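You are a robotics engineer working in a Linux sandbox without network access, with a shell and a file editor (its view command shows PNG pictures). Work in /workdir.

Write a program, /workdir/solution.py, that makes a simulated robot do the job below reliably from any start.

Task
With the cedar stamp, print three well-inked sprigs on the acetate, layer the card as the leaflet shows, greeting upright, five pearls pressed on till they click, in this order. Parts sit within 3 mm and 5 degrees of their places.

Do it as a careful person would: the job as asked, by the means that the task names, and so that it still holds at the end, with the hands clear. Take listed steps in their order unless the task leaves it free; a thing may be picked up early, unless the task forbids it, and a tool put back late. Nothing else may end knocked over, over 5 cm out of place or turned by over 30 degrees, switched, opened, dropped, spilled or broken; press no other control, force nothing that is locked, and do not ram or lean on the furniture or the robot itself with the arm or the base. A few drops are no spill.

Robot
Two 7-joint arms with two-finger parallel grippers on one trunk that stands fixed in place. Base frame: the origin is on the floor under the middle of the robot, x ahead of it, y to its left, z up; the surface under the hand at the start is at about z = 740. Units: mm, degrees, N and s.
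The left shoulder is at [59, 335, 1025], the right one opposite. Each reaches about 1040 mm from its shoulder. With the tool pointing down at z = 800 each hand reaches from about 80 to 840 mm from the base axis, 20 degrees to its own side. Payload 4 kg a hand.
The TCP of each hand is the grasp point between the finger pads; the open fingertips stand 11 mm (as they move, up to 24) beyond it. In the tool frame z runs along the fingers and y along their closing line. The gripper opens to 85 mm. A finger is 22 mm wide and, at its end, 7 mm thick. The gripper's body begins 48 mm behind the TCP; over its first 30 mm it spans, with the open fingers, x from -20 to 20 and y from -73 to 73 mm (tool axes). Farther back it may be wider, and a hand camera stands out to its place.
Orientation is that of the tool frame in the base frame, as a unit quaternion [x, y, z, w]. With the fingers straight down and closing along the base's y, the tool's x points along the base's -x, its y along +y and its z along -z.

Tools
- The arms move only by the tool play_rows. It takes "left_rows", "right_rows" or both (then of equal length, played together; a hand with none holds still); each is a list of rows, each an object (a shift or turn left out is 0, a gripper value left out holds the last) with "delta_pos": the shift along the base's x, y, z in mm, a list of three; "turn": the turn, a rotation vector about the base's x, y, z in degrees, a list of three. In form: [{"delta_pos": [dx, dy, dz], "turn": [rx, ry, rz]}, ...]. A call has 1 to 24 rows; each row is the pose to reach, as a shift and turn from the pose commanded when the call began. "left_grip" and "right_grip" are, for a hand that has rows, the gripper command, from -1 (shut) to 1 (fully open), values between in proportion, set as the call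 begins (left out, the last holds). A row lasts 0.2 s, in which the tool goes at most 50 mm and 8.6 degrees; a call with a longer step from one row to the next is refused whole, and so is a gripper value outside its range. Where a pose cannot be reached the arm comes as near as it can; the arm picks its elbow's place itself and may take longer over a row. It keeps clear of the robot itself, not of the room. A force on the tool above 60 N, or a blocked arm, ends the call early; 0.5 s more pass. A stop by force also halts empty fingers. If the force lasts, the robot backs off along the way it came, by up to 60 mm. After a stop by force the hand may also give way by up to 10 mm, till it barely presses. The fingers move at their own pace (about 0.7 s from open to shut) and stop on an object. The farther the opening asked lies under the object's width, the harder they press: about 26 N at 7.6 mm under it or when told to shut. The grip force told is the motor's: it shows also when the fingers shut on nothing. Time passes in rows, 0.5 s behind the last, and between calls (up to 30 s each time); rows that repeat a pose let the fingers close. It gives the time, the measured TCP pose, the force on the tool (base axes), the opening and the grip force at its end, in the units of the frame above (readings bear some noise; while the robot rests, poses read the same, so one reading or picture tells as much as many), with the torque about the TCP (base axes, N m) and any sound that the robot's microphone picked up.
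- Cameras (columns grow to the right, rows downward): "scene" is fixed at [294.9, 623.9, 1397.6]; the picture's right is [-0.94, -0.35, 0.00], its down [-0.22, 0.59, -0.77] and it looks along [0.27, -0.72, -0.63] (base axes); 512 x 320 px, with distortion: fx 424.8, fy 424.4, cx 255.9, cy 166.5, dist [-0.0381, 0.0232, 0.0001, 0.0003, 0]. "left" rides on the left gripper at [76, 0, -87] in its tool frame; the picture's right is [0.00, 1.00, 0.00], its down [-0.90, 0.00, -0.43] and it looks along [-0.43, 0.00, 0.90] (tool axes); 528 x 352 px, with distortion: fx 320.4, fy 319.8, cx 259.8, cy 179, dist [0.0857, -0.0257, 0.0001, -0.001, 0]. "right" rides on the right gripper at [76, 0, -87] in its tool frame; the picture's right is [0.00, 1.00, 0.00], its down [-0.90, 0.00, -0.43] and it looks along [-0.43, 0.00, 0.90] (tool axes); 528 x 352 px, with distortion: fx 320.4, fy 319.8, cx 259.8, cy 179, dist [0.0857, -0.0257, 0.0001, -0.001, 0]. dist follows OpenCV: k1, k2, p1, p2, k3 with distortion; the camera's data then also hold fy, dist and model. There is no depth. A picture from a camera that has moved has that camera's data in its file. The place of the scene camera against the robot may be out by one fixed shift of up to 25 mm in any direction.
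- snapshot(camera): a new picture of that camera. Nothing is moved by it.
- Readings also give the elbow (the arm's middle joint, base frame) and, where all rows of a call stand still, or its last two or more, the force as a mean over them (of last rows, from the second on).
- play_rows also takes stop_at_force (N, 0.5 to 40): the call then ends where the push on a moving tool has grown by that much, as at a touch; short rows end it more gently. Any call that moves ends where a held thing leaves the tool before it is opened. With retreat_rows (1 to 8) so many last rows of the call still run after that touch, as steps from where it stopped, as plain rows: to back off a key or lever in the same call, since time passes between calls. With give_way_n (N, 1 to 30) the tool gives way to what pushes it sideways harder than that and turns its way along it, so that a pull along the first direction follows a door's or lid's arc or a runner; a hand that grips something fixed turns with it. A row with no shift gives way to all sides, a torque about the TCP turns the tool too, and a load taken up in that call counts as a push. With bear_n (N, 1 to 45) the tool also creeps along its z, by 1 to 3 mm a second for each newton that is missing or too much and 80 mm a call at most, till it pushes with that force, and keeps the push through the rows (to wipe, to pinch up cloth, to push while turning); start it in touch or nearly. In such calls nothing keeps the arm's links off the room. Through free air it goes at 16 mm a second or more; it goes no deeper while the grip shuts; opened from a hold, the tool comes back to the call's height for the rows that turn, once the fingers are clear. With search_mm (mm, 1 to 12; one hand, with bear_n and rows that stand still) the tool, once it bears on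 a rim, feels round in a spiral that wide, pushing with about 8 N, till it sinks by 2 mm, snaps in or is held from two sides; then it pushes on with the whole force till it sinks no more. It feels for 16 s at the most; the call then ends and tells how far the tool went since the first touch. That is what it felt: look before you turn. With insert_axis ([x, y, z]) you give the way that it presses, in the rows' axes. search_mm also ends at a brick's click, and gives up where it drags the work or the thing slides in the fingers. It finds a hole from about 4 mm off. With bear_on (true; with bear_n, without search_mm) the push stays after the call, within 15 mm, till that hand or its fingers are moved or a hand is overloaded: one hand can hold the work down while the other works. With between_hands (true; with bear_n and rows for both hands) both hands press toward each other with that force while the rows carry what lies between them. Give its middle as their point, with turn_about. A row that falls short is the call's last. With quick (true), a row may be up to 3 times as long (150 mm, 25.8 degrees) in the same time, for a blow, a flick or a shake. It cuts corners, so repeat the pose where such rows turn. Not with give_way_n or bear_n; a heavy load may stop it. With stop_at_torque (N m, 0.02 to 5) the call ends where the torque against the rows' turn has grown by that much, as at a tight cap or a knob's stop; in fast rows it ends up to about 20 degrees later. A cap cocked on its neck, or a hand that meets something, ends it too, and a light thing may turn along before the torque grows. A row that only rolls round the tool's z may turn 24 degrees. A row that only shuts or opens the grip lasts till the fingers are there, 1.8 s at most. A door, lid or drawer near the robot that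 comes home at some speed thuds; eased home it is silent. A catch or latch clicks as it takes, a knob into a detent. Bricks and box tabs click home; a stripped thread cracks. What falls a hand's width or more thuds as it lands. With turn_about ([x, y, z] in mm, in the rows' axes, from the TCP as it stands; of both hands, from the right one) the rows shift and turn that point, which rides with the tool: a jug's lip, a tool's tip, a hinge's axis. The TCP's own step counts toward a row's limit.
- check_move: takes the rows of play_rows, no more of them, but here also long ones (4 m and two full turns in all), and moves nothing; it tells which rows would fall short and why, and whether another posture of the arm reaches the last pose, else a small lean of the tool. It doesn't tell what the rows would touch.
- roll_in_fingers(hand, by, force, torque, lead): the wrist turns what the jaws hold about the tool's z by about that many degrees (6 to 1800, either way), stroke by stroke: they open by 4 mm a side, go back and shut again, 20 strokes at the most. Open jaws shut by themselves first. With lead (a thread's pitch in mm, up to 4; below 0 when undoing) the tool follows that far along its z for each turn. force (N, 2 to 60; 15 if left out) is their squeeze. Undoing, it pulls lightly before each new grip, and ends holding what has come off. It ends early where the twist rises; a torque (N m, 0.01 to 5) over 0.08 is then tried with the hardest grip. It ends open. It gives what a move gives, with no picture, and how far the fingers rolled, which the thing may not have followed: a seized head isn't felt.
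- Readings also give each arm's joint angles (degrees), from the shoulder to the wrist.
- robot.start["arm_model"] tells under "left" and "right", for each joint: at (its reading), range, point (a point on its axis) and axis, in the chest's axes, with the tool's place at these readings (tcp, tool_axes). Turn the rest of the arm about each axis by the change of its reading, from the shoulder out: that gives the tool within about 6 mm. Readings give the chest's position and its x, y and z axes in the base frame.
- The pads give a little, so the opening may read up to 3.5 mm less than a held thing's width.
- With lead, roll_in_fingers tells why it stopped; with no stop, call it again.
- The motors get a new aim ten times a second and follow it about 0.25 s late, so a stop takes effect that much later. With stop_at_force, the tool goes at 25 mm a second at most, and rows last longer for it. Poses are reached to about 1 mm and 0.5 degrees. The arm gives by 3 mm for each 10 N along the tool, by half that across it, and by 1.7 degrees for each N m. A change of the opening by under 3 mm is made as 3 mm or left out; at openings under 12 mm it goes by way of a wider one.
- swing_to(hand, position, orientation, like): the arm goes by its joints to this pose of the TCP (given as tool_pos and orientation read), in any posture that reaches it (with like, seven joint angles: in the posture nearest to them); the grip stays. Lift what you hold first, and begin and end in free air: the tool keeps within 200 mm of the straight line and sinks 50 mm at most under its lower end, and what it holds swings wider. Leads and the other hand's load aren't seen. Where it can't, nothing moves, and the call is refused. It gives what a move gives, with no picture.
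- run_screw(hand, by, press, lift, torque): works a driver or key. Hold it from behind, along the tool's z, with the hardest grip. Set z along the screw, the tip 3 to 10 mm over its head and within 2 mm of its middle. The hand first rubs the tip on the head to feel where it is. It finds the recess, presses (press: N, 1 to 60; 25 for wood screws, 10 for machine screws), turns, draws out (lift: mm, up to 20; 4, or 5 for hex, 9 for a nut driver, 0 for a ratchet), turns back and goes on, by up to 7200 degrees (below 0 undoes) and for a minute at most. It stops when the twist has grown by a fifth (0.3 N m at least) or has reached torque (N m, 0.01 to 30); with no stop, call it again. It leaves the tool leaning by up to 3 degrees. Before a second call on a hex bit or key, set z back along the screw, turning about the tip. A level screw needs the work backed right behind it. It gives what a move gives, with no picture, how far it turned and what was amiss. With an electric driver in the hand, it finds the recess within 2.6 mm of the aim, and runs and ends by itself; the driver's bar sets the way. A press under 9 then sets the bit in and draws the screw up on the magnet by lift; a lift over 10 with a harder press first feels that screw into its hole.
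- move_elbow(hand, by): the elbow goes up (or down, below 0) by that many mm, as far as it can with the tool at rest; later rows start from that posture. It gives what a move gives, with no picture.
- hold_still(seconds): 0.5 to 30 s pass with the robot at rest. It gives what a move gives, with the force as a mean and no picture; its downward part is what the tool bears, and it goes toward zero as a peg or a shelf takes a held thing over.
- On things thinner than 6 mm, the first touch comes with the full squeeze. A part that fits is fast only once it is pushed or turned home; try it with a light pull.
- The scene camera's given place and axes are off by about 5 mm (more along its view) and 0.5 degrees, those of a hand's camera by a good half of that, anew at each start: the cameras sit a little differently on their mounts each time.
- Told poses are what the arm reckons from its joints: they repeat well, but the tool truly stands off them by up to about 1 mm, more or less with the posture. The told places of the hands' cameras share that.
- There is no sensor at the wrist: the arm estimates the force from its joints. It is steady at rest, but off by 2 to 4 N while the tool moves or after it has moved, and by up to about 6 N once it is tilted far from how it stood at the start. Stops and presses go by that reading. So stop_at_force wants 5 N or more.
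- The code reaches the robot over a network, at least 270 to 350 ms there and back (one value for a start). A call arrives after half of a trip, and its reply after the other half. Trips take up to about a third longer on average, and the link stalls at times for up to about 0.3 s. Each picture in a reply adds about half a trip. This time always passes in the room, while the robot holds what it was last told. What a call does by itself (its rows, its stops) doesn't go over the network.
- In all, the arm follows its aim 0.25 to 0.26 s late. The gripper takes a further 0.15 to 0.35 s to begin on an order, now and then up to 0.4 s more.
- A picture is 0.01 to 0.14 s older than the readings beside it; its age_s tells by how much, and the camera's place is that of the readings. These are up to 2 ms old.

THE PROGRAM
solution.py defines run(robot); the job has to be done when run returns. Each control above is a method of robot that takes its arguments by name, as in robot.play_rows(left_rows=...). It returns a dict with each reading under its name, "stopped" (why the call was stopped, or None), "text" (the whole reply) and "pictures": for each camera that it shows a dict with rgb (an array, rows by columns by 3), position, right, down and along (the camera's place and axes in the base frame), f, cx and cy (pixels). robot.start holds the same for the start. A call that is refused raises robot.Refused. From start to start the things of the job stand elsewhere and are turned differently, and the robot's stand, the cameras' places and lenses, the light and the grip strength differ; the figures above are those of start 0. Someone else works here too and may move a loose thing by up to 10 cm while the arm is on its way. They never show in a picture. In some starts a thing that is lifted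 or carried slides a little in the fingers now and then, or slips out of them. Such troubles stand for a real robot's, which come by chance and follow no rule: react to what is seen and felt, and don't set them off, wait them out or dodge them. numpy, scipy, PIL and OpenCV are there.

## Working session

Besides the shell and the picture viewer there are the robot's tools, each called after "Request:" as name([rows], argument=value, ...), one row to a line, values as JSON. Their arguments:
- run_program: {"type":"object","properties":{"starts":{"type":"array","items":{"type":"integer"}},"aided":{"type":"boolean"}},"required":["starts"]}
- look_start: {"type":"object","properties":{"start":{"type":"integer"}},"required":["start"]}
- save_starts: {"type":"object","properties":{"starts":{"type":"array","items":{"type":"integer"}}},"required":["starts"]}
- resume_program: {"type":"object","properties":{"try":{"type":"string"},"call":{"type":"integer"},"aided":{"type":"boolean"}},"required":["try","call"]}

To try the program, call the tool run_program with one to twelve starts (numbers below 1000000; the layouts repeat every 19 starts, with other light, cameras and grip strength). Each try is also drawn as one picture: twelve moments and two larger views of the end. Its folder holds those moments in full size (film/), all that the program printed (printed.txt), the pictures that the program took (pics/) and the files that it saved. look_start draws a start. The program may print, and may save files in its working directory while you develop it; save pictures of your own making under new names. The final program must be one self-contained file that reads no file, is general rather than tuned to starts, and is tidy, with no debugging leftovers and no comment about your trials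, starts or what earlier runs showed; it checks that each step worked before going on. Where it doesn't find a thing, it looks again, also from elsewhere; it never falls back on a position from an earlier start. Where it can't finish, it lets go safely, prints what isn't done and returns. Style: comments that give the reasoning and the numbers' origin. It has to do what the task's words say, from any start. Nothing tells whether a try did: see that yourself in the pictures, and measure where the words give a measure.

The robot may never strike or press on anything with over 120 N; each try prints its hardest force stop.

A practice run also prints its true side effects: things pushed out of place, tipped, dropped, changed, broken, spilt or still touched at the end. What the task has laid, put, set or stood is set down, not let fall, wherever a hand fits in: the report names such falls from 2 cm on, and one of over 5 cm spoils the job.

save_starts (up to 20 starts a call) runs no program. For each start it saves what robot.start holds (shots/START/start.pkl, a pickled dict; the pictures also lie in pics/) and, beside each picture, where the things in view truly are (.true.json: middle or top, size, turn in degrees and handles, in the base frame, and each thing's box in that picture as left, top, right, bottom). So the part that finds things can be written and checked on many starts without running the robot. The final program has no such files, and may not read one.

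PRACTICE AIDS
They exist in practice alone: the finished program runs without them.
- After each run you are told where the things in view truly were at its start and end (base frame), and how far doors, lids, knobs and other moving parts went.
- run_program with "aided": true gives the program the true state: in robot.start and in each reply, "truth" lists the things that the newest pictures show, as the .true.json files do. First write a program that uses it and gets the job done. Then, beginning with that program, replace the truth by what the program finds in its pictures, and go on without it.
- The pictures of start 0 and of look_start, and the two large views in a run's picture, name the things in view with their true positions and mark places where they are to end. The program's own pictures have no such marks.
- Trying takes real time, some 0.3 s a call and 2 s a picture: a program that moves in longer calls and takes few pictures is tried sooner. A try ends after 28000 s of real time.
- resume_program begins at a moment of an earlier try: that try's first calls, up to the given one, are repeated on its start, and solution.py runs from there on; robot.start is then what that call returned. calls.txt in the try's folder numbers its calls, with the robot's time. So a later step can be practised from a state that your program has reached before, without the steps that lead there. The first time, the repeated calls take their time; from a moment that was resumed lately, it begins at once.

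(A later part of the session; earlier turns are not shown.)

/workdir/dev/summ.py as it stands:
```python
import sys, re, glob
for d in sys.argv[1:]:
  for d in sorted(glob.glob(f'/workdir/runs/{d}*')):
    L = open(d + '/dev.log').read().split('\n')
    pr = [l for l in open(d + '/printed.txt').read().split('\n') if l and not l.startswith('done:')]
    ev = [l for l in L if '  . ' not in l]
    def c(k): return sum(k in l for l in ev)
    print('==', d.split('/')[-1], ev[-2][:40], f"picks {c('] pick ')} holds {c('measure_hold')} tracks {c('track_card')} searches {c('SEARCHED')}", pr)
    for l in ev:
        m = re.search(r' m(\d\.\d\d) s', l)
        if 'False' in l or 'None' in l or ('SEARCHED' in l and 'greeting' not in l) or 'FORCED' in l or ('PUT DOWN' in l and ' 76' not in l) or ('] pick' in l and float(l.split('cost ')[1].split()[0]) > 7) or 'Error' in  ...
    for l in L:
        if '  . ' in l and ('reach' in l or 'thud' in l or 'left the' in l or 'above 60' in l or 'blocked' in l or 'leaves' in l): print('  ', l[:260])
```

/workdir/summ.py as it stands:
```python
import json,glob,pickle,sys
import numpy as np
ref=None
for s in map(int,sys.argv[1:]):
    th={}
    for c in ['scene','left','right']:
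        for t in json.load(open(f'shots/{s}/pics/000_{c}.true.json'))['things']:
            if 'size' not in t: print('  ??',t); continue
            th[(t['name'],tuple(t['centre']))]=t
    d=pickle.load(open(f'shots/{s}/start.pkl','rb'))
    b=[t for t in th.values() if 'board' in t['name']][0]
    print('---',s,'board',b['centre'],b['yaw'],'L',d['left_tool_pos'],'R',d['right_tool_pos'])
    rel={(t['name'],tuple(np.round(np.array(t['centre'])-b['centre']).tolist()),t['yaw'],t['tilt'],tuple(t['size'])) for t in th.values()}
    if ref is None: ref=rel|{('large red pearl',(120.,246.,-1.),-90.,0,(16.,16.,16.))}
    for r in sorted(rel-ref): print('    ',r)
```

Request:
run_program(starts=[4,8,10], aided=true)

```text
start 4: the program ran to its end; ended at 2559 s after 1393 calls; force stops 0; side effects: none; picture: runs/030_start4/film.png
truly, at the start (base frame, mm): cedar stamp middle [670.0, 165.0, 758.0], turned -90.0 degrees; framed acetate window middle [540.0, 110.0, 750.0], turned -90.0 degrees; red ribbon band middle [660.0, -290.0, 757.0], turned -90.0 degrees; green spacer band middle [738.0, -290.0, 757.0], turned -90.0 degrees; gold card frame middle [540.0, -290.0, 757.0], turned -90.0 degrees; cream greeting band middle [495.0, -90.0, 757.0], turned -90.0 degrees; white holly band middle [753.0, -55.0, 761.0], turned 86.0 degrees; large red pearl middle [740.0, 40.0, 754.0], turned -90.0 degrees; large red pearl middle [675.0, 40.0, 754.0], turned -90.0 degrees; large red pearl middle [740.0, 98.0, 754.0], turned -90.0 degrees; large red pearl middle [675.0, 98.0, 754.0], turned -90.0 degrees; large red pearl middle [679.0, 285.0, 748.0], turned -27.0 degrees; music paper card back middle [620.0, -90.0, 764.0], turned -90.0 degrees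; card project board middle [620.0, -90.0, 755.0], turned -90.0 degrees; green ink pad middle [565.0, 290.0, 748.0], turned -90.0 degrees; card leaflet middle [908.0, -90.0, 873.0], turned -90.0 degrees
truly, at the end (base frame, mm): cedar stamp middle [668.0, 170.0, 758.0], turned -86.0 degrees; framed acetate window middle [622.0, -89.0, 760.0], turned -90.0 degrees; red ribbon band middle [576.0, -90.0, 753.0], turned -90.0 degrees; green spacer band middle [675.0, -89.0, 753.0], turned -90.0 degrees; gold card frame middle [622.0, -89.0, 767.0], turned -90.0 degrees; cream greeting band middle [566.0, -89.0, 771.0], turned -90.0 degrees; white holly band middle [678.0, -90.0, 775.0], turned 90.0 degrees; large red pearl middle [566.0, -34.0, 782.0], turned -111.0 degrees; large red pearl middle [678.0, -146.0, 782.0], turned -180.0 degrees; large red pearl middle [566.0, -146.0, 782.0], turned -76.0 degrees; large red pearl middle [678.0, -90.0, 781.0], turned 165.0 degrees; large red pearl middle [678.0, -34.0, 782.0], turned 56.0 degrees; music paper card back middle [622.0, -90.0, 764.0], turned -90.0 degrees; card project board middle [621.0, -90.0, 755.0], turned -90.0 degrees; card leaflet middle [908.0, -90.0, 873.0], turned -90.0 degrees; green ink pad middle [561.0, 293.0, 748.0], turned -91.0 degrees
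done: the sprigs
the green band slipped out of the fingers
done: the green band
done: the red band
done: the acetate window
done: the gold frame
done: the holly band
the greeting band slipped out of the fingers
done: the greeting band
the pearl slipped out of the fingers
the pearl slipped out of the fingers
the pearl slipped out of the fingers
the pearl slipped out of the fingers
done: the pearls

start 8: the program ran to its end; ended at 1132 s after 595 calls; force stops 0; side effects: none; picture: runs/030_start8/film.png
truly, at the start (base frame, mm): cedar stamp middle [670.0, 265.0, 758.0], turned -90.0 degrees; framed acetate window middle [540.0, 210.0, 750.0], turned -90.0 degrees; red ribbon band middle [660.0, -190.0, 757.0], turned -90.0 degrees; green spacer band middle [738.0, -190.0, 757.0], turned -90.0 degrees; gold card frame middle [540.0, -190.0, 757.0], turned -90.0 degrees; cream greeting band middle [495.0, 10.0, 757.0], turned -90.0 degrees; white holly band middle [742.0, 10.0, 761.0], turned -90.0 degrees; large red pearl middle [740.0, 140.0, 754.0], turned -90.0 degrees; large red pearl middle [675.0, 140.0, 754.0], turned -90.0 degrees; large red pearl middle [740.0, 198.0, 754.0], turned -90.0 degrees; large red pearl middle [675.0, 198.0, 754.0], turned -90.0 degrees; large red pearl middle [693.0, 395.0, 748.0], turned 14.0 degrees; green ink pad middle [565.0, 390.0, 748.0], turned -90.0 degrees; music paper card back middle [620.0, 10.0, 764.0], turned -90.0 degrees; card project board middle [620.0, 10.0, 755.0], turned -90.0 degrees
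truly, at the end (base frame, mm): cedar stamp middle [671.0, 264.0, 758.0], turned -90.0 degrees; framed acetate window middle [622.0, 9.0, 760.0], turned -90.0 degrees; red ribbon band middle [574.0, 9.0, 753.0], turned -90.0 degrees; green spacer band middle [674.0, 9.0, 753.0], turned -90.0 degrees; gold card frame middle [621.0, 9.0, 767.0], turned -90.0 degrees; cream greeting band middle [566.0, 9.0, 771.0], turned -90.0 degrees; white holly band middle [678.0, 9.0, 775.0], turned -90.0 degrees; large red pearl middle [565.0, 65.0, 782.0], turned -118.0 degrees; large red pearl middle [678.0, 9.0, 781.0], turned -50.0 degrees; large red pearl middle [565.0, -47.0, 782.0], turned 106.0 degrees; large red pearl middle [677.0, -47.0, 782.0], turned -134.0 degrees; large red pearl middle [677.0, 65.0, 782.0], turned 119.0 degrees; music paper card back middle [621.0, 9.0, 764.0], turned -90.0 degrees; card project board middle [620.0, 10.0, 755.0], turned -90.0 degrees; green ink pad middle [566.0, 390.0, 748.0], turned -90.0 degrees; card leaflet middle [912.0, -37.0, 873.0], turned -90.0 degrees
done: the sprigs
the green band slipped out of the fingers
done: the green band
done: the red band
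the acetate window slipped out of the fingers
done: the acetate window
done: the gold frame
the holly band slipped out of the fingers
done: the holly band
the greeting band slipped out of the fingers
done: the greeting band
the pearl slipped out of the fingers
the pearl slipped out of the fingers
the pearl slipped out of the fingers
the pearl slipped out of the fingers
the pearl slipped out of the fingers
done: the pearls

start 10: the program ran to its end; ended at 966 s after 518 calls; force stops 0; side effects: none; picture: runs/030_start10/film.png
truly, at the start (base frame, mm): cedar stamp middle [670.0, 215.0, 758.0], turned -90.0 degrees; framed acetate window middle [540.0, 160.0, 750.0], turned -90.0 degrees; red ribbon band middle [660.0, -240.0, 757.0], turned -90.0 degrees; green spacer band middle [738.0, -240.0, 757.0], turned -90.0 degrees; gold card frame middle [540.0, -240.0, 757.0], turned -90.0 degrees; cream greeting band middle [495.0, -40.0, 757.0], turned -90.0 degrees; white holly band middle [742.0, -40.0, 761.0], turned -90.0 degrees; large red pearl middle [740.0, 90.0, 754.0], turned -90.0 degrees; large red pearl middle [675.0, 90.0, 754.0], turned -90.0 degrees; large red pearl middle [740.0, 148.0, 754.0], turned -90.0 degrees; large red pearl middle [675.0, 148.0, 754.0], turned -90.0 degrees; large red pearl middle [740.0, 206.0, 754.0], turned -90.0 degrees; green ink pad middle [565.0, 340.0, 748.0], turned -90.0 degrees; music paper card back middle [620.0, -40.0, 764.0], turned -90.0 degrees; card project board middle [620.0, -40.0, 755.0], turned -90.0 degrees; red napkin middle [564.0, -495.0, 757.0], its own corners [[629.0, -398.0, 745.0], [587.0, -464.0, 740.0], [487.0, -590.0, 741.0], [609.0, -483.0, 778.0]], 28%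 lying open
truly, at the end (base frame, mm): cedar stamp middle [670.0, 214.0, 758.0], turned -90.0 degrees; framed acetate window middle [622.0, -41.0, 760.0], turned -90.0 degrees; red ribbon band middle [575.0, -42.0, 753.0], turned -90.0 degrees; green spacer band middle [674.0, -41.0, 753.0], turned -90.0 degrees; gold card frame middle [622.0, -42.0, 767.0], turned -90.0 degrees; cream greeting band middle [566.0, -42.0, 771.0], turned -90.0 degrees; white holly band middle [677.0, -41.0, 775.0], turned -90.0 degrees; large red pearl middle [565.0, 15.0, 782.0], turned -104.0 degrees; large red pearl middle [677.0, -97.0, 782.0], turned 5.0 degrees; large red pearl middle [565.0, -97.0, 782.0], turned -25.0 degrees; large red pearl middle [677.0, -41.0, 781.0], turned 4.0 degrees; large red pearl middle [677.0, 15.0, 782.0], turned 99.0 degrees; music paper card back middle [621.0, -41.0, 764.0], turned -90.0 degrees; card project board middle [620.0, -40.0, 755.0], turned -90.0 degrees; green ink pad middle [565.0, 339.0, 748.0], turned -90.0 degrees; card leaflet middle [925.0, -135.0, 873.0], turned -88.0 degrees
done: the sprigs
the green band slipped out of the fingers
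done: the green band
done: the red band
done: the acetate window
done: the gold frame
done: the holly band
done: the greeting band
the pearl slipped out of the fingers
the pearl slipped out of the fingers
the pearl slipped out of the fingers
done: the pearls
```

```bash
cd /workdir && python dev/summ.py 030_start4 | cut -c1-190 | head -120; grep -h "look_past\|spot ink" runs/030_start*/dev.log | cut -c1-150 | head -50
```

```text
== 030_start4 [1393 t2558] END cpu 80.045591068 picks 25 holds 144 tracks 132 searches 16 ['the green band slipped out of the fingers', 'the greeting band slipped out of the fingers', 'the p
   [201 t367] FORCED DROP green band [ 682.11 -118.49  795.56   -0.19   -0.16    0.  ]
   [204 t370] search SEARCHED green band
   [349 t614] FORCED DROP greeting band [495.66 -89.98 765.68  -0.11   0.     0.  ]
   [394 t696] FORCED DROP pearl [676.22 -95.78 809.89  77.08   2.45  -0.75]
   [397 t699] search SEARCHED pearl
   [401 t711] look_closer pearl False [674.74 -67.67 789.23  77.     0.01   0.01] m0.68 s1.00 TRUE [674.0, -66.0, 781.0] y62.0 t0 z[773.0, 789.0]
   [404 t718] search SEARCHED pearl
   [434 t786] FORCED DROP pearl [675.72  67.66 809.8   13.97   1.15  -1.06]
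   [438 t795] search SEARCHED pearl
   [455 t830] search SEARCHED pearl
   [541 t989] press_pearl => False
   [551 t1011] search SEARCHED pearl
   [647 t1179] press_pearl => False
   [657 t1200] search SEARCHED pearl
   [751 t1373] press_pearl => False
   [763 t1402] search SEARCHED pearl
   [864 t1578] press_pearl => False
   [874 t1600] search SEARCHED pearl
   [964 t1762] press_pearl => False
   [974 t1783] search SEARCHED pearl
   [1066 t1945] press_pearl => False
   [1076 t1965] search SEARCHED pearl
   [1177 t2138] press_pearl => False
   [1187 t2158] search SEARCHED pearl
   [1280 t2325] FORCED DROP pearl [677.35 144.3  809.89 -94.42  -7.77   6.32]
   [1283 t2328] search SEARCHED pearl
   [1293 t2347] close_on => False
   [1303 t2364] pick pearl left cost 30.1 open 21 hold [-10.16   0.34 -18.44   2.89 -82.29  -2.8 ] sq 22.7 goal [540.7  110.36 761.9   44.87]
   [1312 t2382] search SEARCHED pearl
   [1351 t2471] FORCED DROP pearl [740.81  98.34 774.03   0.     0.    -0.  ]
   [1354 t2476] search SEARCHED pearl
[37 t83] spot ink pad True [565.86 338.19 744.63   0.03  -0.04   0.18] m1.00 s1.00 
[49 t108] spot ink pad True [564.89 339.53 744.35  -0.04  -0.04   0.21] m0.97 s0.57 TRUE [565.0, 340.0, 748.0] y0.0 t0 z[740.0, 755.0]
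[49 t108] look_past_stamp ink pad moved 1.68
[51 t110] spot ink pad True [565.25 339.99 744.11  -0.31  -0.01   0.23] m0.75 s0.53 TRUE [565.0, 340.0, 748.0] y0.0 t0 z[740.0, 755.0]
[51 t110] look_past_stamp ink pad moved 0.64
[75 t150] look_past_stamp acetate window moved 1.13
[77 t152] look_past_stamp acetate window moved 0.58
[86 t170] spot ink pad True [565.41 339.11 743.95  -0.55   0.01   0.22] m0.82 s0.58 TRUE [565.0, 339.0, 748.0] y0.0 t0 z[740.0, 755.0]
[86 t170] look_past_stamp ink pad moved 0.91
[89 t172] spot ink pad True [565.33 339.53 743.86  -0.56   0.04   0.22] m0.79 s0.54 TRUE [565.0, 339.0, 748.0] y0.0 t0 z[740.0, 755.0]
[89 t172] look_past_stamp ink pad moved 0.44
[113 t214] look_past_stamp acetate window moved 0.64
[117 t218] look_past_stamp acetate window moved 0.26
[124 t234] spot ink pad True [564.77 337.95 743.99  -0.86   0.05   0.18] m0.76 s0.64 TRUE [565.0, 338.0, 748.0] y0.0 t0 z[740.0, 755.0]
[124 t234] look_past_stamp ink pad moved 1.69
[126 t236] spot ink pad True [564.59 338.2  744.15  -1.02   0.06   0.13] m0.73 s0.62 TRUE [565.0, 338.0, 748.0] y0.0 t0 z[740.0, 755.0]
[126 t236] look_past_stamp ink pad moved 0.35
[150 t278] look_past_stamp acetate window moved 0.26
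[152 t280] look_past_stamp acetate window moved 0.19
[37 t82] spot ink pad True [565.41 289.27 744.92  -0.18  -0.02   0.11] m1.00 s1.00 
[52 t111] spot ink pad True [565.29 289.76 744.57  -0.09  -0.02   0.14] m0.97 s0.57 TRUE [565.0, 290.0, 748.0] y0.0 t0 z[740.0, 755.0]
[52 t111] look_past_stamp ink pad moved 0.62
[55 t115] spot ink pad True [565.28 289.92 744.32  -0.22  -0.01   0.17] m0.81 s0.53 TRUE [565.0, 290.0, 748.0] y0.0 t0 z[740.0, 755.0]
[55 t115] look_past_stamp ink pad moved 0.30
[79 t155] look_past_stamp acetate window moved 0.87
[83 t160] look_past_stamp acetate window moved 0.26
[90 t175] spot ink pad True [564.91 289.52 744.16  -0.38  -0.01   0.19] m0.85 s0.57 TRUE [565.0, 289.0, 748.0] y0.0 t0 z[740.0, 755.0]
[90 t175] look_past_stamp ink pad moved 0.57
[97 t183] spot ink pad True [565.05 289.63 744.05  -0.3   -0.02   0.2 ] m0.73 s0.53 TRUE [565.0, 289.0, 748.0] y0.0 t0 z[740.0, 755.0]
[97 t183] look_past_stamp ink pad moved 0.21
[121 t225] look_past_stamp acetate window moved 0.52
[124 t228] look_past_stamp acetate window moved 0.23
[133 t246] spot ink pad True [563.54 291.06 744.19  -1.7   -0.01   0.13] m0.89 s0.63 TRUE [563.0, 291.0, 748.0] y-1.0 t0 z[740.0, 755.0]
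[133 t246] look_past_stamp ink pad moved 2.08
[136 t250] spot ink pad True [563.96 291.11 744.35  -1.46   0.01   0.07] m0.78 s0.63 TRUE [563.0, 291.0, 748.0] y-1.0 t0 z[740.0, 755.0]
[136 t250] look_past_stamp ink pad moved 0.45
[160 t292] look_past_stamp acetate window moved 0.28
[167 t300] look_past_stamp acetate window moved 0.21
[37 t86] spot ink pad True [564.96 389.2  744.77   0.15  -0.03   0.29] m1.00 s1.00 
[49 t111] spot ink pad True [565.21 390.24 744.58   0.18  -0.04   0.31] m1.00 s0.57 TRUE [565.0, 390.0, 748.0] y0.0 t0 z[740.0, 755.0]
[49 t111] look_past_stamp ink pad moved 1.08
[52 t115] spot ink pad True [564.95 390.1  744.46   0.2   -0.04   0.31] m0.97 s0.54 TRUE [565.0, 390.0, 748.0] y0.0 t0 z[740.0, 755.0]
[52 t115] look_past_stamp ink pad moved 0.32
[76 t155] look_past_stamp acetate window moved 0.73
[78 t157] look_past_stamp acetate window moved 0.46
[85 t173] spot ink pad True [564.45 390.28 744.32   0.01  -0.03   0.32] m1.00 s0.58 TRUE [565.0, 390.0, 748.0] y0.0 t0 z[740.0, 755.0]
[85 t173] look_past_stamp ink pad moved 0.55
[87 t176] spot ink pad True [564.86 390.51 744.28   0.08  -0.04   0.32] m1.00 s0.54 TRUE [565.0, 390.0, 748.0] y0.0 t0 z[740.0, 755.0]
[87 t176] look_past_stamp ink pad moved 0.47
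[111 t218] look_past_stamp acetate window moved 0.23
```

View /workdir/runs/030_start4/film.png

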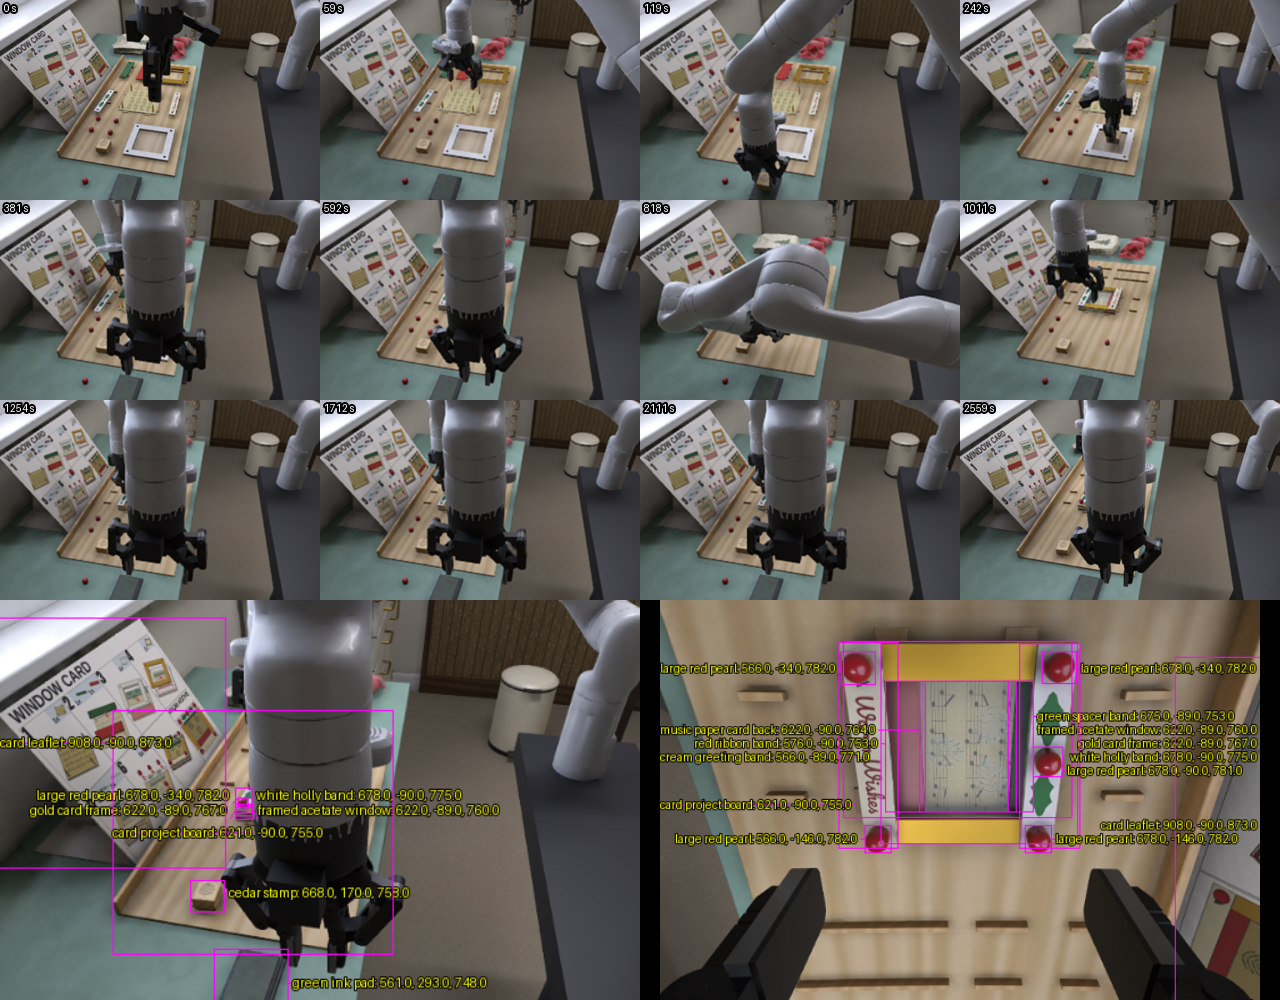

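```bash
cd /workdir && awk -F'[][ ]' '$2>=455 && $2<=500' runs/030_start4/dev.log | cut -c1-220; grep "is_seated" runs/030_start4/dev.log | cut -c1-200
```

```text
[455 t830] look 86 left
[455 t830] spot pearl True [548.47 118.25 761.89  45.     0.    -0.  ] m0.62 s0.50 TRUE [548.0, 118.0, 754.0] y240.0 t0 z[746.0, 762.0]
[455 t830] search SEARCHED pearl
[456 t836]   . l 8  [450.6, 410.0, 998.8] F [-0.8, -2.2, -1.6] w 85.2 0.0 J7 100.7 
[457 t841]   . r 17 {'right_grip': -0.3411764705882353} [548.0, 116.9, 828.5] F [-0.4, 0.5, -0.1] w 29.6 0.0 J7 97.2 
[458 t841] look 87 right
[458 t841] spot pearl True [548.57 116.62 761.87  45.     0.    -0.  ] m1.00 s1.00 TRUE [548.0, 118.0, 754.0] y240.0 t0 z[746.0, 762.0]
[459 t846]   . r 13 {'stop_at_force': 6} [548.0, 117.2, 790.6] F [-0.1, 0.6, -0.5] w 29.6 0.0 J7 96.7 
[460 t846] look 88 right
[460 t846] look_closer pearl True [548.69 116.69 761.88  45.     0.     0.  ] m1.00 s1.00 TRUE [548.0, 118.0, 754.0] y240.0 t0 z[746.0, 762.0]
[461 t848]   . r 1 {'stop_at_force': 6} [548.2, 117.1, 790.7] F [0.0, 0.6, -0.4] w 29.6 0.0 J7 96.7 
[462 t852]   . r 13 {'stop_at_force': 6} [549.3, 116.9, 772.2] F [-0.3, 0.2, -0.4] w 29.6 0.0 J7 96.5 
[463 t853]   . r 1 {'right_grip': -1.0} [549.2, 117.0, 772.0] F [-0.4, 0.5, 0.2] w 16.0 22.9 J7 96.4 
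[463 t853] close_on => True
[464 t854]   . r 3  [548.9, 116.5, 784.0] F [0.4, -1.2, -0.4] w 16.0 23.0 J7 96.5 
[464 t854] pick pearl right cost 0.6 open 28 hold [ -0.35  -0.47 -10.12  75.02  -0.18   0.37] sq 23.0 goal [675.39 -92.86 789.52  59.95]
[465 t856]   . r 2  [548.8, 116.6, 820.2] F [-0.9, -0.2, -0.9] w 16.0 23.2 J7 97.3 
[466 t858]   . r 7  [676.1, -92.2, 819.8] F [-0.7, -0.1, -0.9] w 16.0 22.9 J7 131.7 
[467 t858] look 89 right
[467 t858] measure_hold pearl True [  0.52   0.08 -10.08  75.02  -0.19   0.37] m1.00 s0.42 n455 at [676.78 -93.13 808.98  60.12] TRUE [676.0, -92.0, 802.0] y255.0 t0 z[794.0, 810.0]
[467 t858] track_card True [619.59 -91.15 750.62  -0.13   0.01   0.  ] m0.50 s0.39 TRUE [620.0, -90.0, 764.0] y0.0 t0 z[746.0, 782.0]
[468 t860]   . r 3 {'stop_at_force': 6} [674.5, -92.5, 813.6] F [-0.8, -1.6, -0.6] w 16.0 22.4 J7 131.0 
[469 t865]   . r 20 {'stop_at_force': 6} [674.7, -92.6, 806.7] F [-0.4, -0.2, -0.5] w 16.0 22.9 J7 130.9 ["stopped in row 17 (right hand): the force on the tool changed by as much as was asked; the commanded pose now lie
[470 t866]   . r 3  [674.2, -92.8, 815.7] F [-1.4, -0.9, -0.1] w 16.0 23.2 J7 131.0 
[471 t866] look 90 right
[471 t866] measure_hold pearl True [  0.6    0.12 -10.16  75.02  -0.2    0.36] m0.95 s0.42 n456 at [674.54 -93.29 805.33  60.09] TRUE [674.0, -92.0, 798.0] y255.0 t0 z[790.0, 806.0]
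[471 t866] track_card True [620.02 -91.37 751.14  -0.15   0.     0.  ] m0.50 s0.40 TRUE [620.0, -90.0, 764.0] y0.0 t0 z[746.0, 782.0]
[472 t868]   . r 1 {'stop_at_force': 6} [676.2, -92.6, 813.6] F [-2.1, -0.6, -0.2] w 16.0 22.7 J7 131.6 
[473 t869]   . r 1 {'stop_at_force': 6} [676.3, -92.5, 814.9] F [-1.4, -0.3, -1.0] w 16.0 23.3 J7 131.6 
[474 t870]   . r 1 {'stop_at_force': 6} [675.5, -93.5, 814.2] F [-0.9, -0.1, -0.5] w 16.0 23.0 J7 131.2 
[475 t871]   . r 1 {'stop_at_force': 6} [675.2, -93.4, 813.8] F [0.1, 0.2, -0.2] w 16.0 22.7 J7 130.9 
[476 t872]   . r 1 {'stop_at_force': 6} [676.2, -92.2, 814.0] F [0.3, -0.6, -0.3] w 16.0 22.9 J7 131.5 
[477 t874]   . r 1 {'stop_at_force': 6} [675.0, -92.5, 814.0] F [0.3, -0.6, -0.5] w 16.0 22.8 J7 131.4 
[478 t878]   . r 20 {'stop_at_force': 6} [676.5, -92.9, 806.8] F [-0.5, -0.6, -0.2] w 16.0 22.4 J7 131.4 ["stopped in row 17 (right hand): the force on the tool changed by as much as was asked; the commanded pose now lie
[479 t880]   . r 3  [675.5, -93.2, 815.4] F [-1.1, 0.3, -1.6] w 16.0 22.8 J7 131.5 
[480 t880] look 91 right
[480 t880] measure_hold pearl True [  0.64   0.11 -10.23  75.02  -0.21   0.36] m1.00 s0.42 n457 at [675.87 -93.39 804.93  60.08] TRUE [675.0, -92.0, 797.0] y255.0 t0 z[789.0, 806.0]
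[480 t880] track_card True [619.84 -91.22 751.1   -0.1    0.     0.  ] m0.48 s0.39 TRUE [620.0, -90.0, 764.0] y0.0 t0 z[746.0, 782.0]
[481 t882]   . r 1 {'stop_at_force': 6} [673.6, -92.5, 814.1] F [-2.3, 0.1, -1.0] w 16.0 22.6 J7 130.8 
[482 t883]   . r 1 {'stop_at_force': 6} [673.5, -92.2, 813.8] F [-2.3, 0.3, -1.2] w 16.0 22.8 J7 131.2 
[483 t887]   . r 20 {'stop_at_force': 6} [673.6, -92.0, 806.8] F [-1.7, -0.1, 1.1] w 16.0 22.7 J7 130.6 ["stopped in row 16 (right hand): the force on the tool changed by as much as was asked; the commanded pose now lies
[484 t889]   . r 3  [672.7, -92.3, 816.9] F [-0.5, 0.5, -0.6] w 16.0 23.8 J7 130.8 
[485 t889] look 92 right
[485 t889] measure_hold pearl True [  0.63   0.08 -10.24  75.02  -0.22   0.36] m0.95 s0.42 n458 at [673.15 -92.86 805.94  60.07] TRUE [673.0, -92.0, 799.0] y255.0 t1 z[790.0, 807.0]
[485 t889] track_card True [619.87 -91.43 750.99  -0.12   0.01  -0.  ] m0.49 s0.39 TRUE [620.0, -90.0, 764.0] y0.0 t0 z[746.0, 782.0]
[486 t891]   . r 2 {'stop_at_force': 6} [677.0, -93.4, 813.6] F [-0.7, 0.1, 0.0] w 16.0 23.0 J7 131.9 
[487 t895]   . r 20 {'stop_at_force': 6} [677.6, -93.3, 806.8] F [-0.1, 0.5, 0.0] w 16.0 22.6 J7 131.6 ["stopped in row 17 (right hand): the force on the tool changed by as much as was asked; the commanded pose now lies 
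[488 t896]   . r 3  [676.8, -93.5, 816.0] F [-0.5, 0.6, -1.1] w 16.0 22.6 J7 131.7 
[489 t896] look 93 right
[489 t896] measure_hold pearl True [  0.7    0.04 -10.29  75.02  -0.21   0.36] m1.00 s0.42 n459 at [677.13 -93.75 805.27  60.09] TRUE [677.0, -93.0, 798.0] y255.0 t0 z[790.0, 806.0]
[489 t896] track_card True [619.89 -91.04 750.98  -0.1    0.01   0.01] m0.47 s0.37 TRUE [620.0, -90.0, 764.0] y0.0 t0 z[746.0, 782.0]
[490 t898]   . r 2 {'stop_at_force': 6} [672.2, -90.5, 813.9] F [-0.2, -0.1, -0.3] w 16.0 22.8 J7 130.9 
[491 t899]   . r 1 {'stop_at_force': 6} [672.3, -91.9, 813.7] F [0.5, -0.8, 0.3] w 16.0 22.5 J7 130.6 
[492 t904]   . r 20 {'stop_at_force': 6} [672.4, -91.4, 806.6] F [-0.4, -0.8, 0.5] w 16.0 23.4 J7 130.9 ["stopped in row 18 (right hand): the force on the tool changed by as much as was asked; the commanded pose now lies
[493 t905]   . r 3  [672.0, -91.3, 816.3] F [-0.1, 0.3, -2.0] w 16.0 22.5 J7 131.1 
[494 t905] look 94 right
[494 t905] measure_hold pearl True [  0.62   0.08 -10.24  75.02  -0.21   0.36] m0.90 s0.42 n460 at [672.25 -91.85 805.56  59.97] TRUE [672.0, -91.0, 798.0] y255.0 t0 z[790.0, 806.0]
[494 t905] track_card True [620.06 -91.26 750.79  -0.07   0.01   0.  ] m0.49 s0.40 TRUE [620.0, -90.0, 764.0] y0.0 t0 z[746.0, 782.0]
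[495 t907]   . r 2 {'stop_at_force': 6} [675.4, -91.8, 813.7] F [-0.9, 0.1, -1.2] w 16.0 22.9 J7 131.5 
[496 t911]   . r 20 {'stop_at_force': 6} [676.0, -91.7, 806.7] F [-0.2, 1.2, 0.5] w 16.0 22.6 J7 131.4 ["stopped in row 16 (right hand): the force on the tool changed by as much as was asked; the commanded pose now lies 
[497 t913]   . r 3  [675.8, -92.2, 815.8] F [0.8, -0.8, -0.1] w 16.0 23.4 J7 131.3 
[498 t913] look 95 right
[498 t913] measure_hold pearl True [  0.65   0.12 -10.26  75.02  -0.22   0.35] m1.00 s0.42 n461 at [675.88 -91.75 804.96  59.97] TRUE [675.0, -91.0, 798.0] y255.0 t0 z[790.0, 806.0]
[498 t913] track_card True [620.17 -91.12 750.79  -0.08   0.     0.  ] m0.49 s0.39 TRUE [620.0, -90.0, 764.0] y0.0 t0 z[746.0, 782.0]
[499 t914]   . r 1 {'stop_at_force': 6} [674.2, -90.1, 814.2] F [-0.9, 0.1, -0.6] w 16.0 22.4 J7 131.2 
[500 t916]   . r 1 {'stop_at_force': 6} [674.3, -90.2, 814.4] F [-0.9, 0.2, -0.8] w 16.0 22.8 J7 131.2 
[228 t410] is_seated green band True [ 0.12  0.17  0.22  0.33 -0.    0.03] m0.89 s1.00 TRUE [673.0, -90.0, 753.0] y0.0 t0 z[751.0, 756.0]
[250 t448] is_seated red band True [ 0.05  0.07 -0.7  -0.05 -0.01  0.01] m0.90 s1.00 TRUE [574.0, -90.0, 753.0] y0.0 t0 z[751.0, 756.0]
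[278 t498] is_seated acetate window True [ 0.22  0.27 -0.06 -0.28  0.01 -0.01] m0.94 s0.78 TRUE [620.0, -90.0, 760.0] y0.0 t0 z[756.0, 765.0]
[309 t548] is_seated gold frame True [-0.22  0.14 -0.3  -0.12 -0.   -0.  ] m0.82 s0.79 TRUE [620.0, -90.0, 767.0] y0.0 t0 z[765.0, 769.0]
[337 t588] is_seated holly band True [ 0.31 -0.05  0.26  0.24  0.    0.01] m0.99 s1.00 TRUE [676.0, -90.0, 775.0] y180.0 t0 z[769.0, 781.0]
[380 t666] is_seated greeting band True [ 0.34  0.24  0.93 -0.05  0.01 -0.01] m0.99 s1.00 TRUE [565.0, -90.0, 771.0] y0.0 t0 z[769.0, 773.0]
```

```bash
cd /workdir && awk -F'[][ ]' '$2>=500 && $2<=560' runs/030_start4/dev.log | grep "stop_at\|measure_hold" | cut -c1-200 | head -50; echo; awk -F'[][ ]' '$2>=1187 && $2<=1275' runs/030_start4/dev.log | grep "measure_hold\|snap\|click\|pick\|press_" | cut -c1-200
```

```text
[500 t916]   . r 1 {'stop_at_force': 6} [674.3, -90.2, 814.4] F [-0.9, 0.2, -0.8] w 16.0 22.8 J7 131.2 
[501 t917]   . r 1 {'stop_at_force': 6} [674.6, -91.2, 813.3] F [-0.9, 0.6, -0.5] w 16.0 22.9 J7 131.0 
[502 t921]   . r 20 {'stop_at_force': 6} [675.2, -91.5, 806.6] F [-0.3, -0.9, 0.2] w 16.0 22.6 J7 131.2 ["stopped in row 17 (right hand): the force on the tool changed by as much as was asked; the com
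[504 t922] measure_hold pearl True [  0.72   0.14 -10.3   75.02  -0.23   0.35] m0.90 s0.42 n462 at [674.81 -91.66 805.42  59.98] TRUE [674.0, -91.0, 798.0] y255.0 t0 z[790.0, 806.0]
[505 t924]   . r 1 {'stop_at_force': 6} [674.8, -93.6, 814.3] F [0.2, 1.4, -0.9] w 16.0 23.0 J7 131.2 
[506 t928]   . r 20 {'stop_at_force': 6} [675.0, -93.0, 806.6] F [-0.2, 1.6, 0.6] w 16.0 22.7 J7 131.3 ["stopped in row 16 (right hand): the force on the tool changed by as much as was asked; the comm
[508 t930] measure_hold pearl True [  0.7    0.09 -10.32  75.02  -0.23   0.35] m0.95 s0.42 n463 at [675.11 -93.48 805.32  59.99] TRUE [674.0, -92.0, 798.0] y255.0 t0 z[790.0, 806.0]
[509 t932]   . r 1 {'stop_at_force': 6} [674.8, -93.0, 813.5] F [0.1, 1.0, -0.8] w 16.0 23.0 J7 131.4 
[510 t933]   . r 1 {'stop_at_force': 6} [673.7, -93.4, 814.1] F [-0.7, 1.3, -1.2] w 16.0 22.5 J7 131.0 
[511 t937]   . r 21 {'stop_at_force': 6} [674.2, -93.4, 806.9] F [-2.5, 1.7, 0.8] w 16.0 22.9 J7 131.2 ["stopped in row 16 (right hand): the force on the tool changed by as much as was asked; the comm
[513 t938] measure_hold pearl True [  0.67   0.12 -10.3   75.02  -0.24   0.35] m1.00 s0.42 n464 at [674.34 -93.9  804.77  60.  ] TRUE [674.0, -93.0, 798.0] y255.0 t0 z[790.0, 806.0]
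[514 t940]   . r 2 {'stop_at_force': 6} [676.5, -91.8, 813.5] F [-1.0, 1.2, -0.5] w 16.0 22.6 J7 131.3 
[515 t944]   . r 20 {'stop_at_force': 6} [677.0, -91.6, 806.8] F [-2.0, 1.5, 0.6] w 16.0 22.5 J7 131.2 ["stopped in row 16 (right hand): the force on the tool changed by as much as was asked; the comm
[517 t946] measure_hold pearl True [  0.67   0.09 -10.28  75.02  -0.24   0.34] m1.00 s0.42 n465 at [677.29 -92.29 804.9   59.99] TRUE [677.0, -91.0, 798.0] y255.0 t0 z[790.0, 806.0]
[518 t948]   . r 2 {'stop_at_force': 6} [673.3, -90.3, 814.2] F [-0.9, 0.4, -1.2] w 16.0 23.2 J7 131.4 
[519 t949]   . r 1 {'stop_at_force': 6} [673.3, -90.5, 814.1] F [-0.7, 0.8, -1.0] w 16.0 23.1 J7 131.1 
[520 t953]   . r 20 {'stop_at_force': 6} [673.5, -90.4, 806.7] F [0.6, 1.5, -0.2] w 16.0 22.9 J7 131.0 ["stopped in row 16 (right hand): the force on the tool changed by as much as was asked; the comm
[522 t954] measure_hold pearl True [  0.65   0.05 -10.27  75.02  -0.24   0.35] m0.90 s0.42 n466 at [674.17 -91.33 805.32  59.99] TRUE [673.0, -90.0, 798.0] y255.0 t0 z[790.0, 806.0]
[523 t956]   . r 2 {'stop_at_force': 6} [676.5, -93.7, 813.6] F [0.0, 0.6, -1.6] w 16.0 22.9 J7 131.7 
[524 t960]   . r 20 {'stop_at_force': 6} [676.9, -93.8, 806.8] F [-0.1, 0.1, 0.4] w 16.0 23.0 J7 131.6 ["stopped in row 14 (right hand): the force on the tool changed by as much as was asked; the comm
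[526 t962] measure_hold pearl True [  0.69   0.1  -10.3   75.02  -0.25   0.34] m1.00 s0.42 n467 at [677.13 -94.17 804.86  60.  ] TRUE [676.0, -93.0, 798.0] y255.0 t0 z[790.0, 806.0]
[527 t964]   . r 2 {'stop_at_force': 6} [673.6, -93.2, 814.2] F [-0.6, 1.2, 0.3] w 16.0 22.7 J7 131.1 
[528 t965]   . r 1 {'stop_at_force': 6} [672.7, -92.4, 814.5] F [-0.7, 1.0, 0.3] w 16.0 23.0 J7 130.9 
[529 t969]   . r 21 {'stop_at_force': 6} [672.6, -92.9, 806.7] F [-2.0, -0.5, 1.1] w 16.0 22.7 J7 131.1 ["stopped in row 16 (right hand): the force on the tool changed by as much as was asked; the com
[531 t970] measure_hold pearl True [  0.68   0.11 -10.3   75.02  -0.26   0.34] m0.95 s0.42 n468 at [673.65 -92.98 805.61  60.01] TRUE [673.0, -92.0, 798.0] y255.0 t0 z[790.0, 806.0]
[532 t972]   . r 2 {'stop_at_force': 6} [677.9, -93.5, 814.0] F [-0.3, 0.9, -0.4] w 16.0 22.7 J7 131.9 
[533 t973]   . r 1 {'stop_at_force': 6} [678.0, -93.5, 814.2] F [-0.3, 0.8, -0.5] w 16.0 22.7 J7 131.9 
[534 t974]   . r 1 {'stop_at_force': 6} [679.3, -93.0, 813.8] F [-0.4, 0.6, 0.1] w 16.0 23.3 J7 132.5 
[535 t975]   . r 1 {'stop_at_force': 6} [678.6, -93.4, 814.0] F [-0.4, -0.2, -0.7] w 16.0 22.2 J7 131.7 
[536 t980]   . r 20 {'stop_at_force': 6} [678.6, -92.8, 806.5] F [-0.5, 0.7, 0.9] w 16.0 22.8 J7 131.8 ["stopped in row 16 (right hand): the force on the tool changed by as much as was asked; the comm
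[538 t981] measure_hold pearl True [  0.72   0.07 -10.31  75.02  -0.24   0.34] m1.00 s0.42 n469 at [678.8  -93.57 805.73  59.99] TRUE [678.0, -92.0, 798.0] y255.0 t0 z[790.0, 806.0]
[539 t983]   . r 3 {'stop_at_force': 6} [671.5, -90.9, 813.6] F [0.6, -0.4, 0.3] w 16.0 22.8 J7 130.9 
[540 t987]   . r 20 {'stop_at_force': 6} [671.9, -90.9, 806.7] F [-0.7, -0.8, 1.1] w 16.0 22.0 J7 130.9 ["stopped in row 16 (right hand): the force on the tool changed by as much as was asked; the com
[545 t999]   . r 22 {'stop_at_force': 6} [548.0, 117.1, 771.9] F [-0.7, -0.2, -0.8] w 16.0 22.9 J7 96.4 ["stopped in row 21 (right hand): the force on the tool changed by as much as was asked; the com
[555 t1025]   . r 12 {'stop_at_force': 6} [548.0, 116.4, 792.2] F [-0.1, 1.1, -0.4] w 28.0 0.0 J7 55.6 
[557 t1027]   . r 1 {'stop_at_force': 6} [546.8, 116.4, 789.7] F [0.8, 1.1, -1.2] w 28.0 0.0 J7 55.0 
[558 t1028]   . r 1 {'stop_at_force': 6} [548.3, 116.9, 789.9] F [0.3, 0.8, -0.6] w 28.0 0.0 J7 55.3 
[559 t1031]   . r 13 {'stop_at_force': 6} [547.9, 116.8, 771.8] F [0.0, 0.1, 0.3] w 28.0 0.1 J7 55.1 

[1196 t2180] pick pearl right cost 0.6 open 28 hold [-0.22  0.39 -9.78 75.13 -0.16 -0.04] sq 23.2 goal [676.74 -91.47 789.84  59.89]
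[1199 t2184] measure_hold pearl True [ 0.99  0.1  -9.54 75.13 -0.15 -0.04] m1.00 s0.42 n938 at [678.15 -92.27 809.08  60.02] TRUE [677.0, -91.0, 802.0] y255.0 t0 z[794.0, 810.0]
[1206 t2195] measure_hold pearl True [ 0.85  0.15 -9.41 75.13 -0.15 -0.04] m1.00 s0.42 n939 at [675.8  -92.24 805.61  59.99] TRUE [675.0, -91.0, 799.0] y255.0 t0 z[791.0, 807.0]
[1215 t2208] measure_hold pearl True [ 0.9   0.15 -9.4  75.13 -0.16 -0.04] m0.95 s0.42 n940 at [677.72 -92.97 805.25  60.15] TRUE [677.0, -92.0, 799.0] y256.0 t0 z[791.0, 807.0]
[1224 t2220] measure_hold pearl True [ 0.83  0.13 -9.36 75.13 -0.17 -0.04] m1.00 s0.42 n941 at [674.63 -91.39 805.77  60.05] TRUE [674.0, -90.0, 799.0] y255.0 t0 z[791.0, 807.0]
[1228 t2228] measure_hold pearl True [ 0.78  0.13 -9.28 75.13 -0.17 -0.04] m0.95 s0.42 n942 at [678.93 -92.48 805.47  59.57] TRUE [678.0, -91.0, 799.0] y255.0 t0 z[791.0, 807.0]
[1237 t2240] measure_hold pearl True [ 0.72  0.16 -9.22 75.13 -0.17 -0.04] m0.95 s0.42 n943 at [673.71 -91.   805.13  60.04] TRUE [673.0, -90.0, 798.0] y255.0 t1 z[790.0, 806.0]
[1242 t2249] measure_hold pearl True [ 0.69  0.19 -9.17 75.13 -0.18 -0.04] m1.00 s0.42 n944 at [676.87 -90.58 805.16  59.94] TRUE [676.0, -90.0, 798.0] y255.0 t0 z[790.0, 806.0]
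[1248 t2258] measure_hold pearl True [ 0.66  0.13 -9.16 75.13 -0.19 -0.05] m1.00 s0.42 n945 at [675.81 -90.44 805.27  59.91] TRUE [675.0, -89.0, 798.0] y255.0 t0 z[790.0, 806.0]
[1255 t2270] measure_hold pearl True [ 0.7   0.16 -9.16 75.13 -0.2  -0.05] m1.00 s0.42 n946 at [677.01 -93.31 805.2   59.92] TRUE [676.0, -92.0, 798.0] y255.0 t0 z[790.0, 806.0]
[1259 t2277] measure_hold pearl True [ 0.7   0.15 -9.16 75.13 -0.21 -0.05] m0.95 s0.42 n947 at [675.7  -93.1  805.69  59.93] TRUE [675.0, -92.0, 799.0] y255.0 t0 z[791.0, 807.0]
[1263 t2290]   . r 18 {'stop_at_force': 13} [678.7, -89.9, 797.4] F [-1.4, -0.5, 0.8] w 16.0 22.4 J7 131.4 ['heard: snap', "stopped in row 18 (right hand): the force on the tool changed by as much as 
[1263 t2290] press_pearl => True
[1275 t2316] pick pearl left cost 2.2 open 28 hold [  1.33  -0.6  -11.86 134.82  -5.4    5.85] sq 22.1 goal [677.92 -34.22 789.89 149.88]
```

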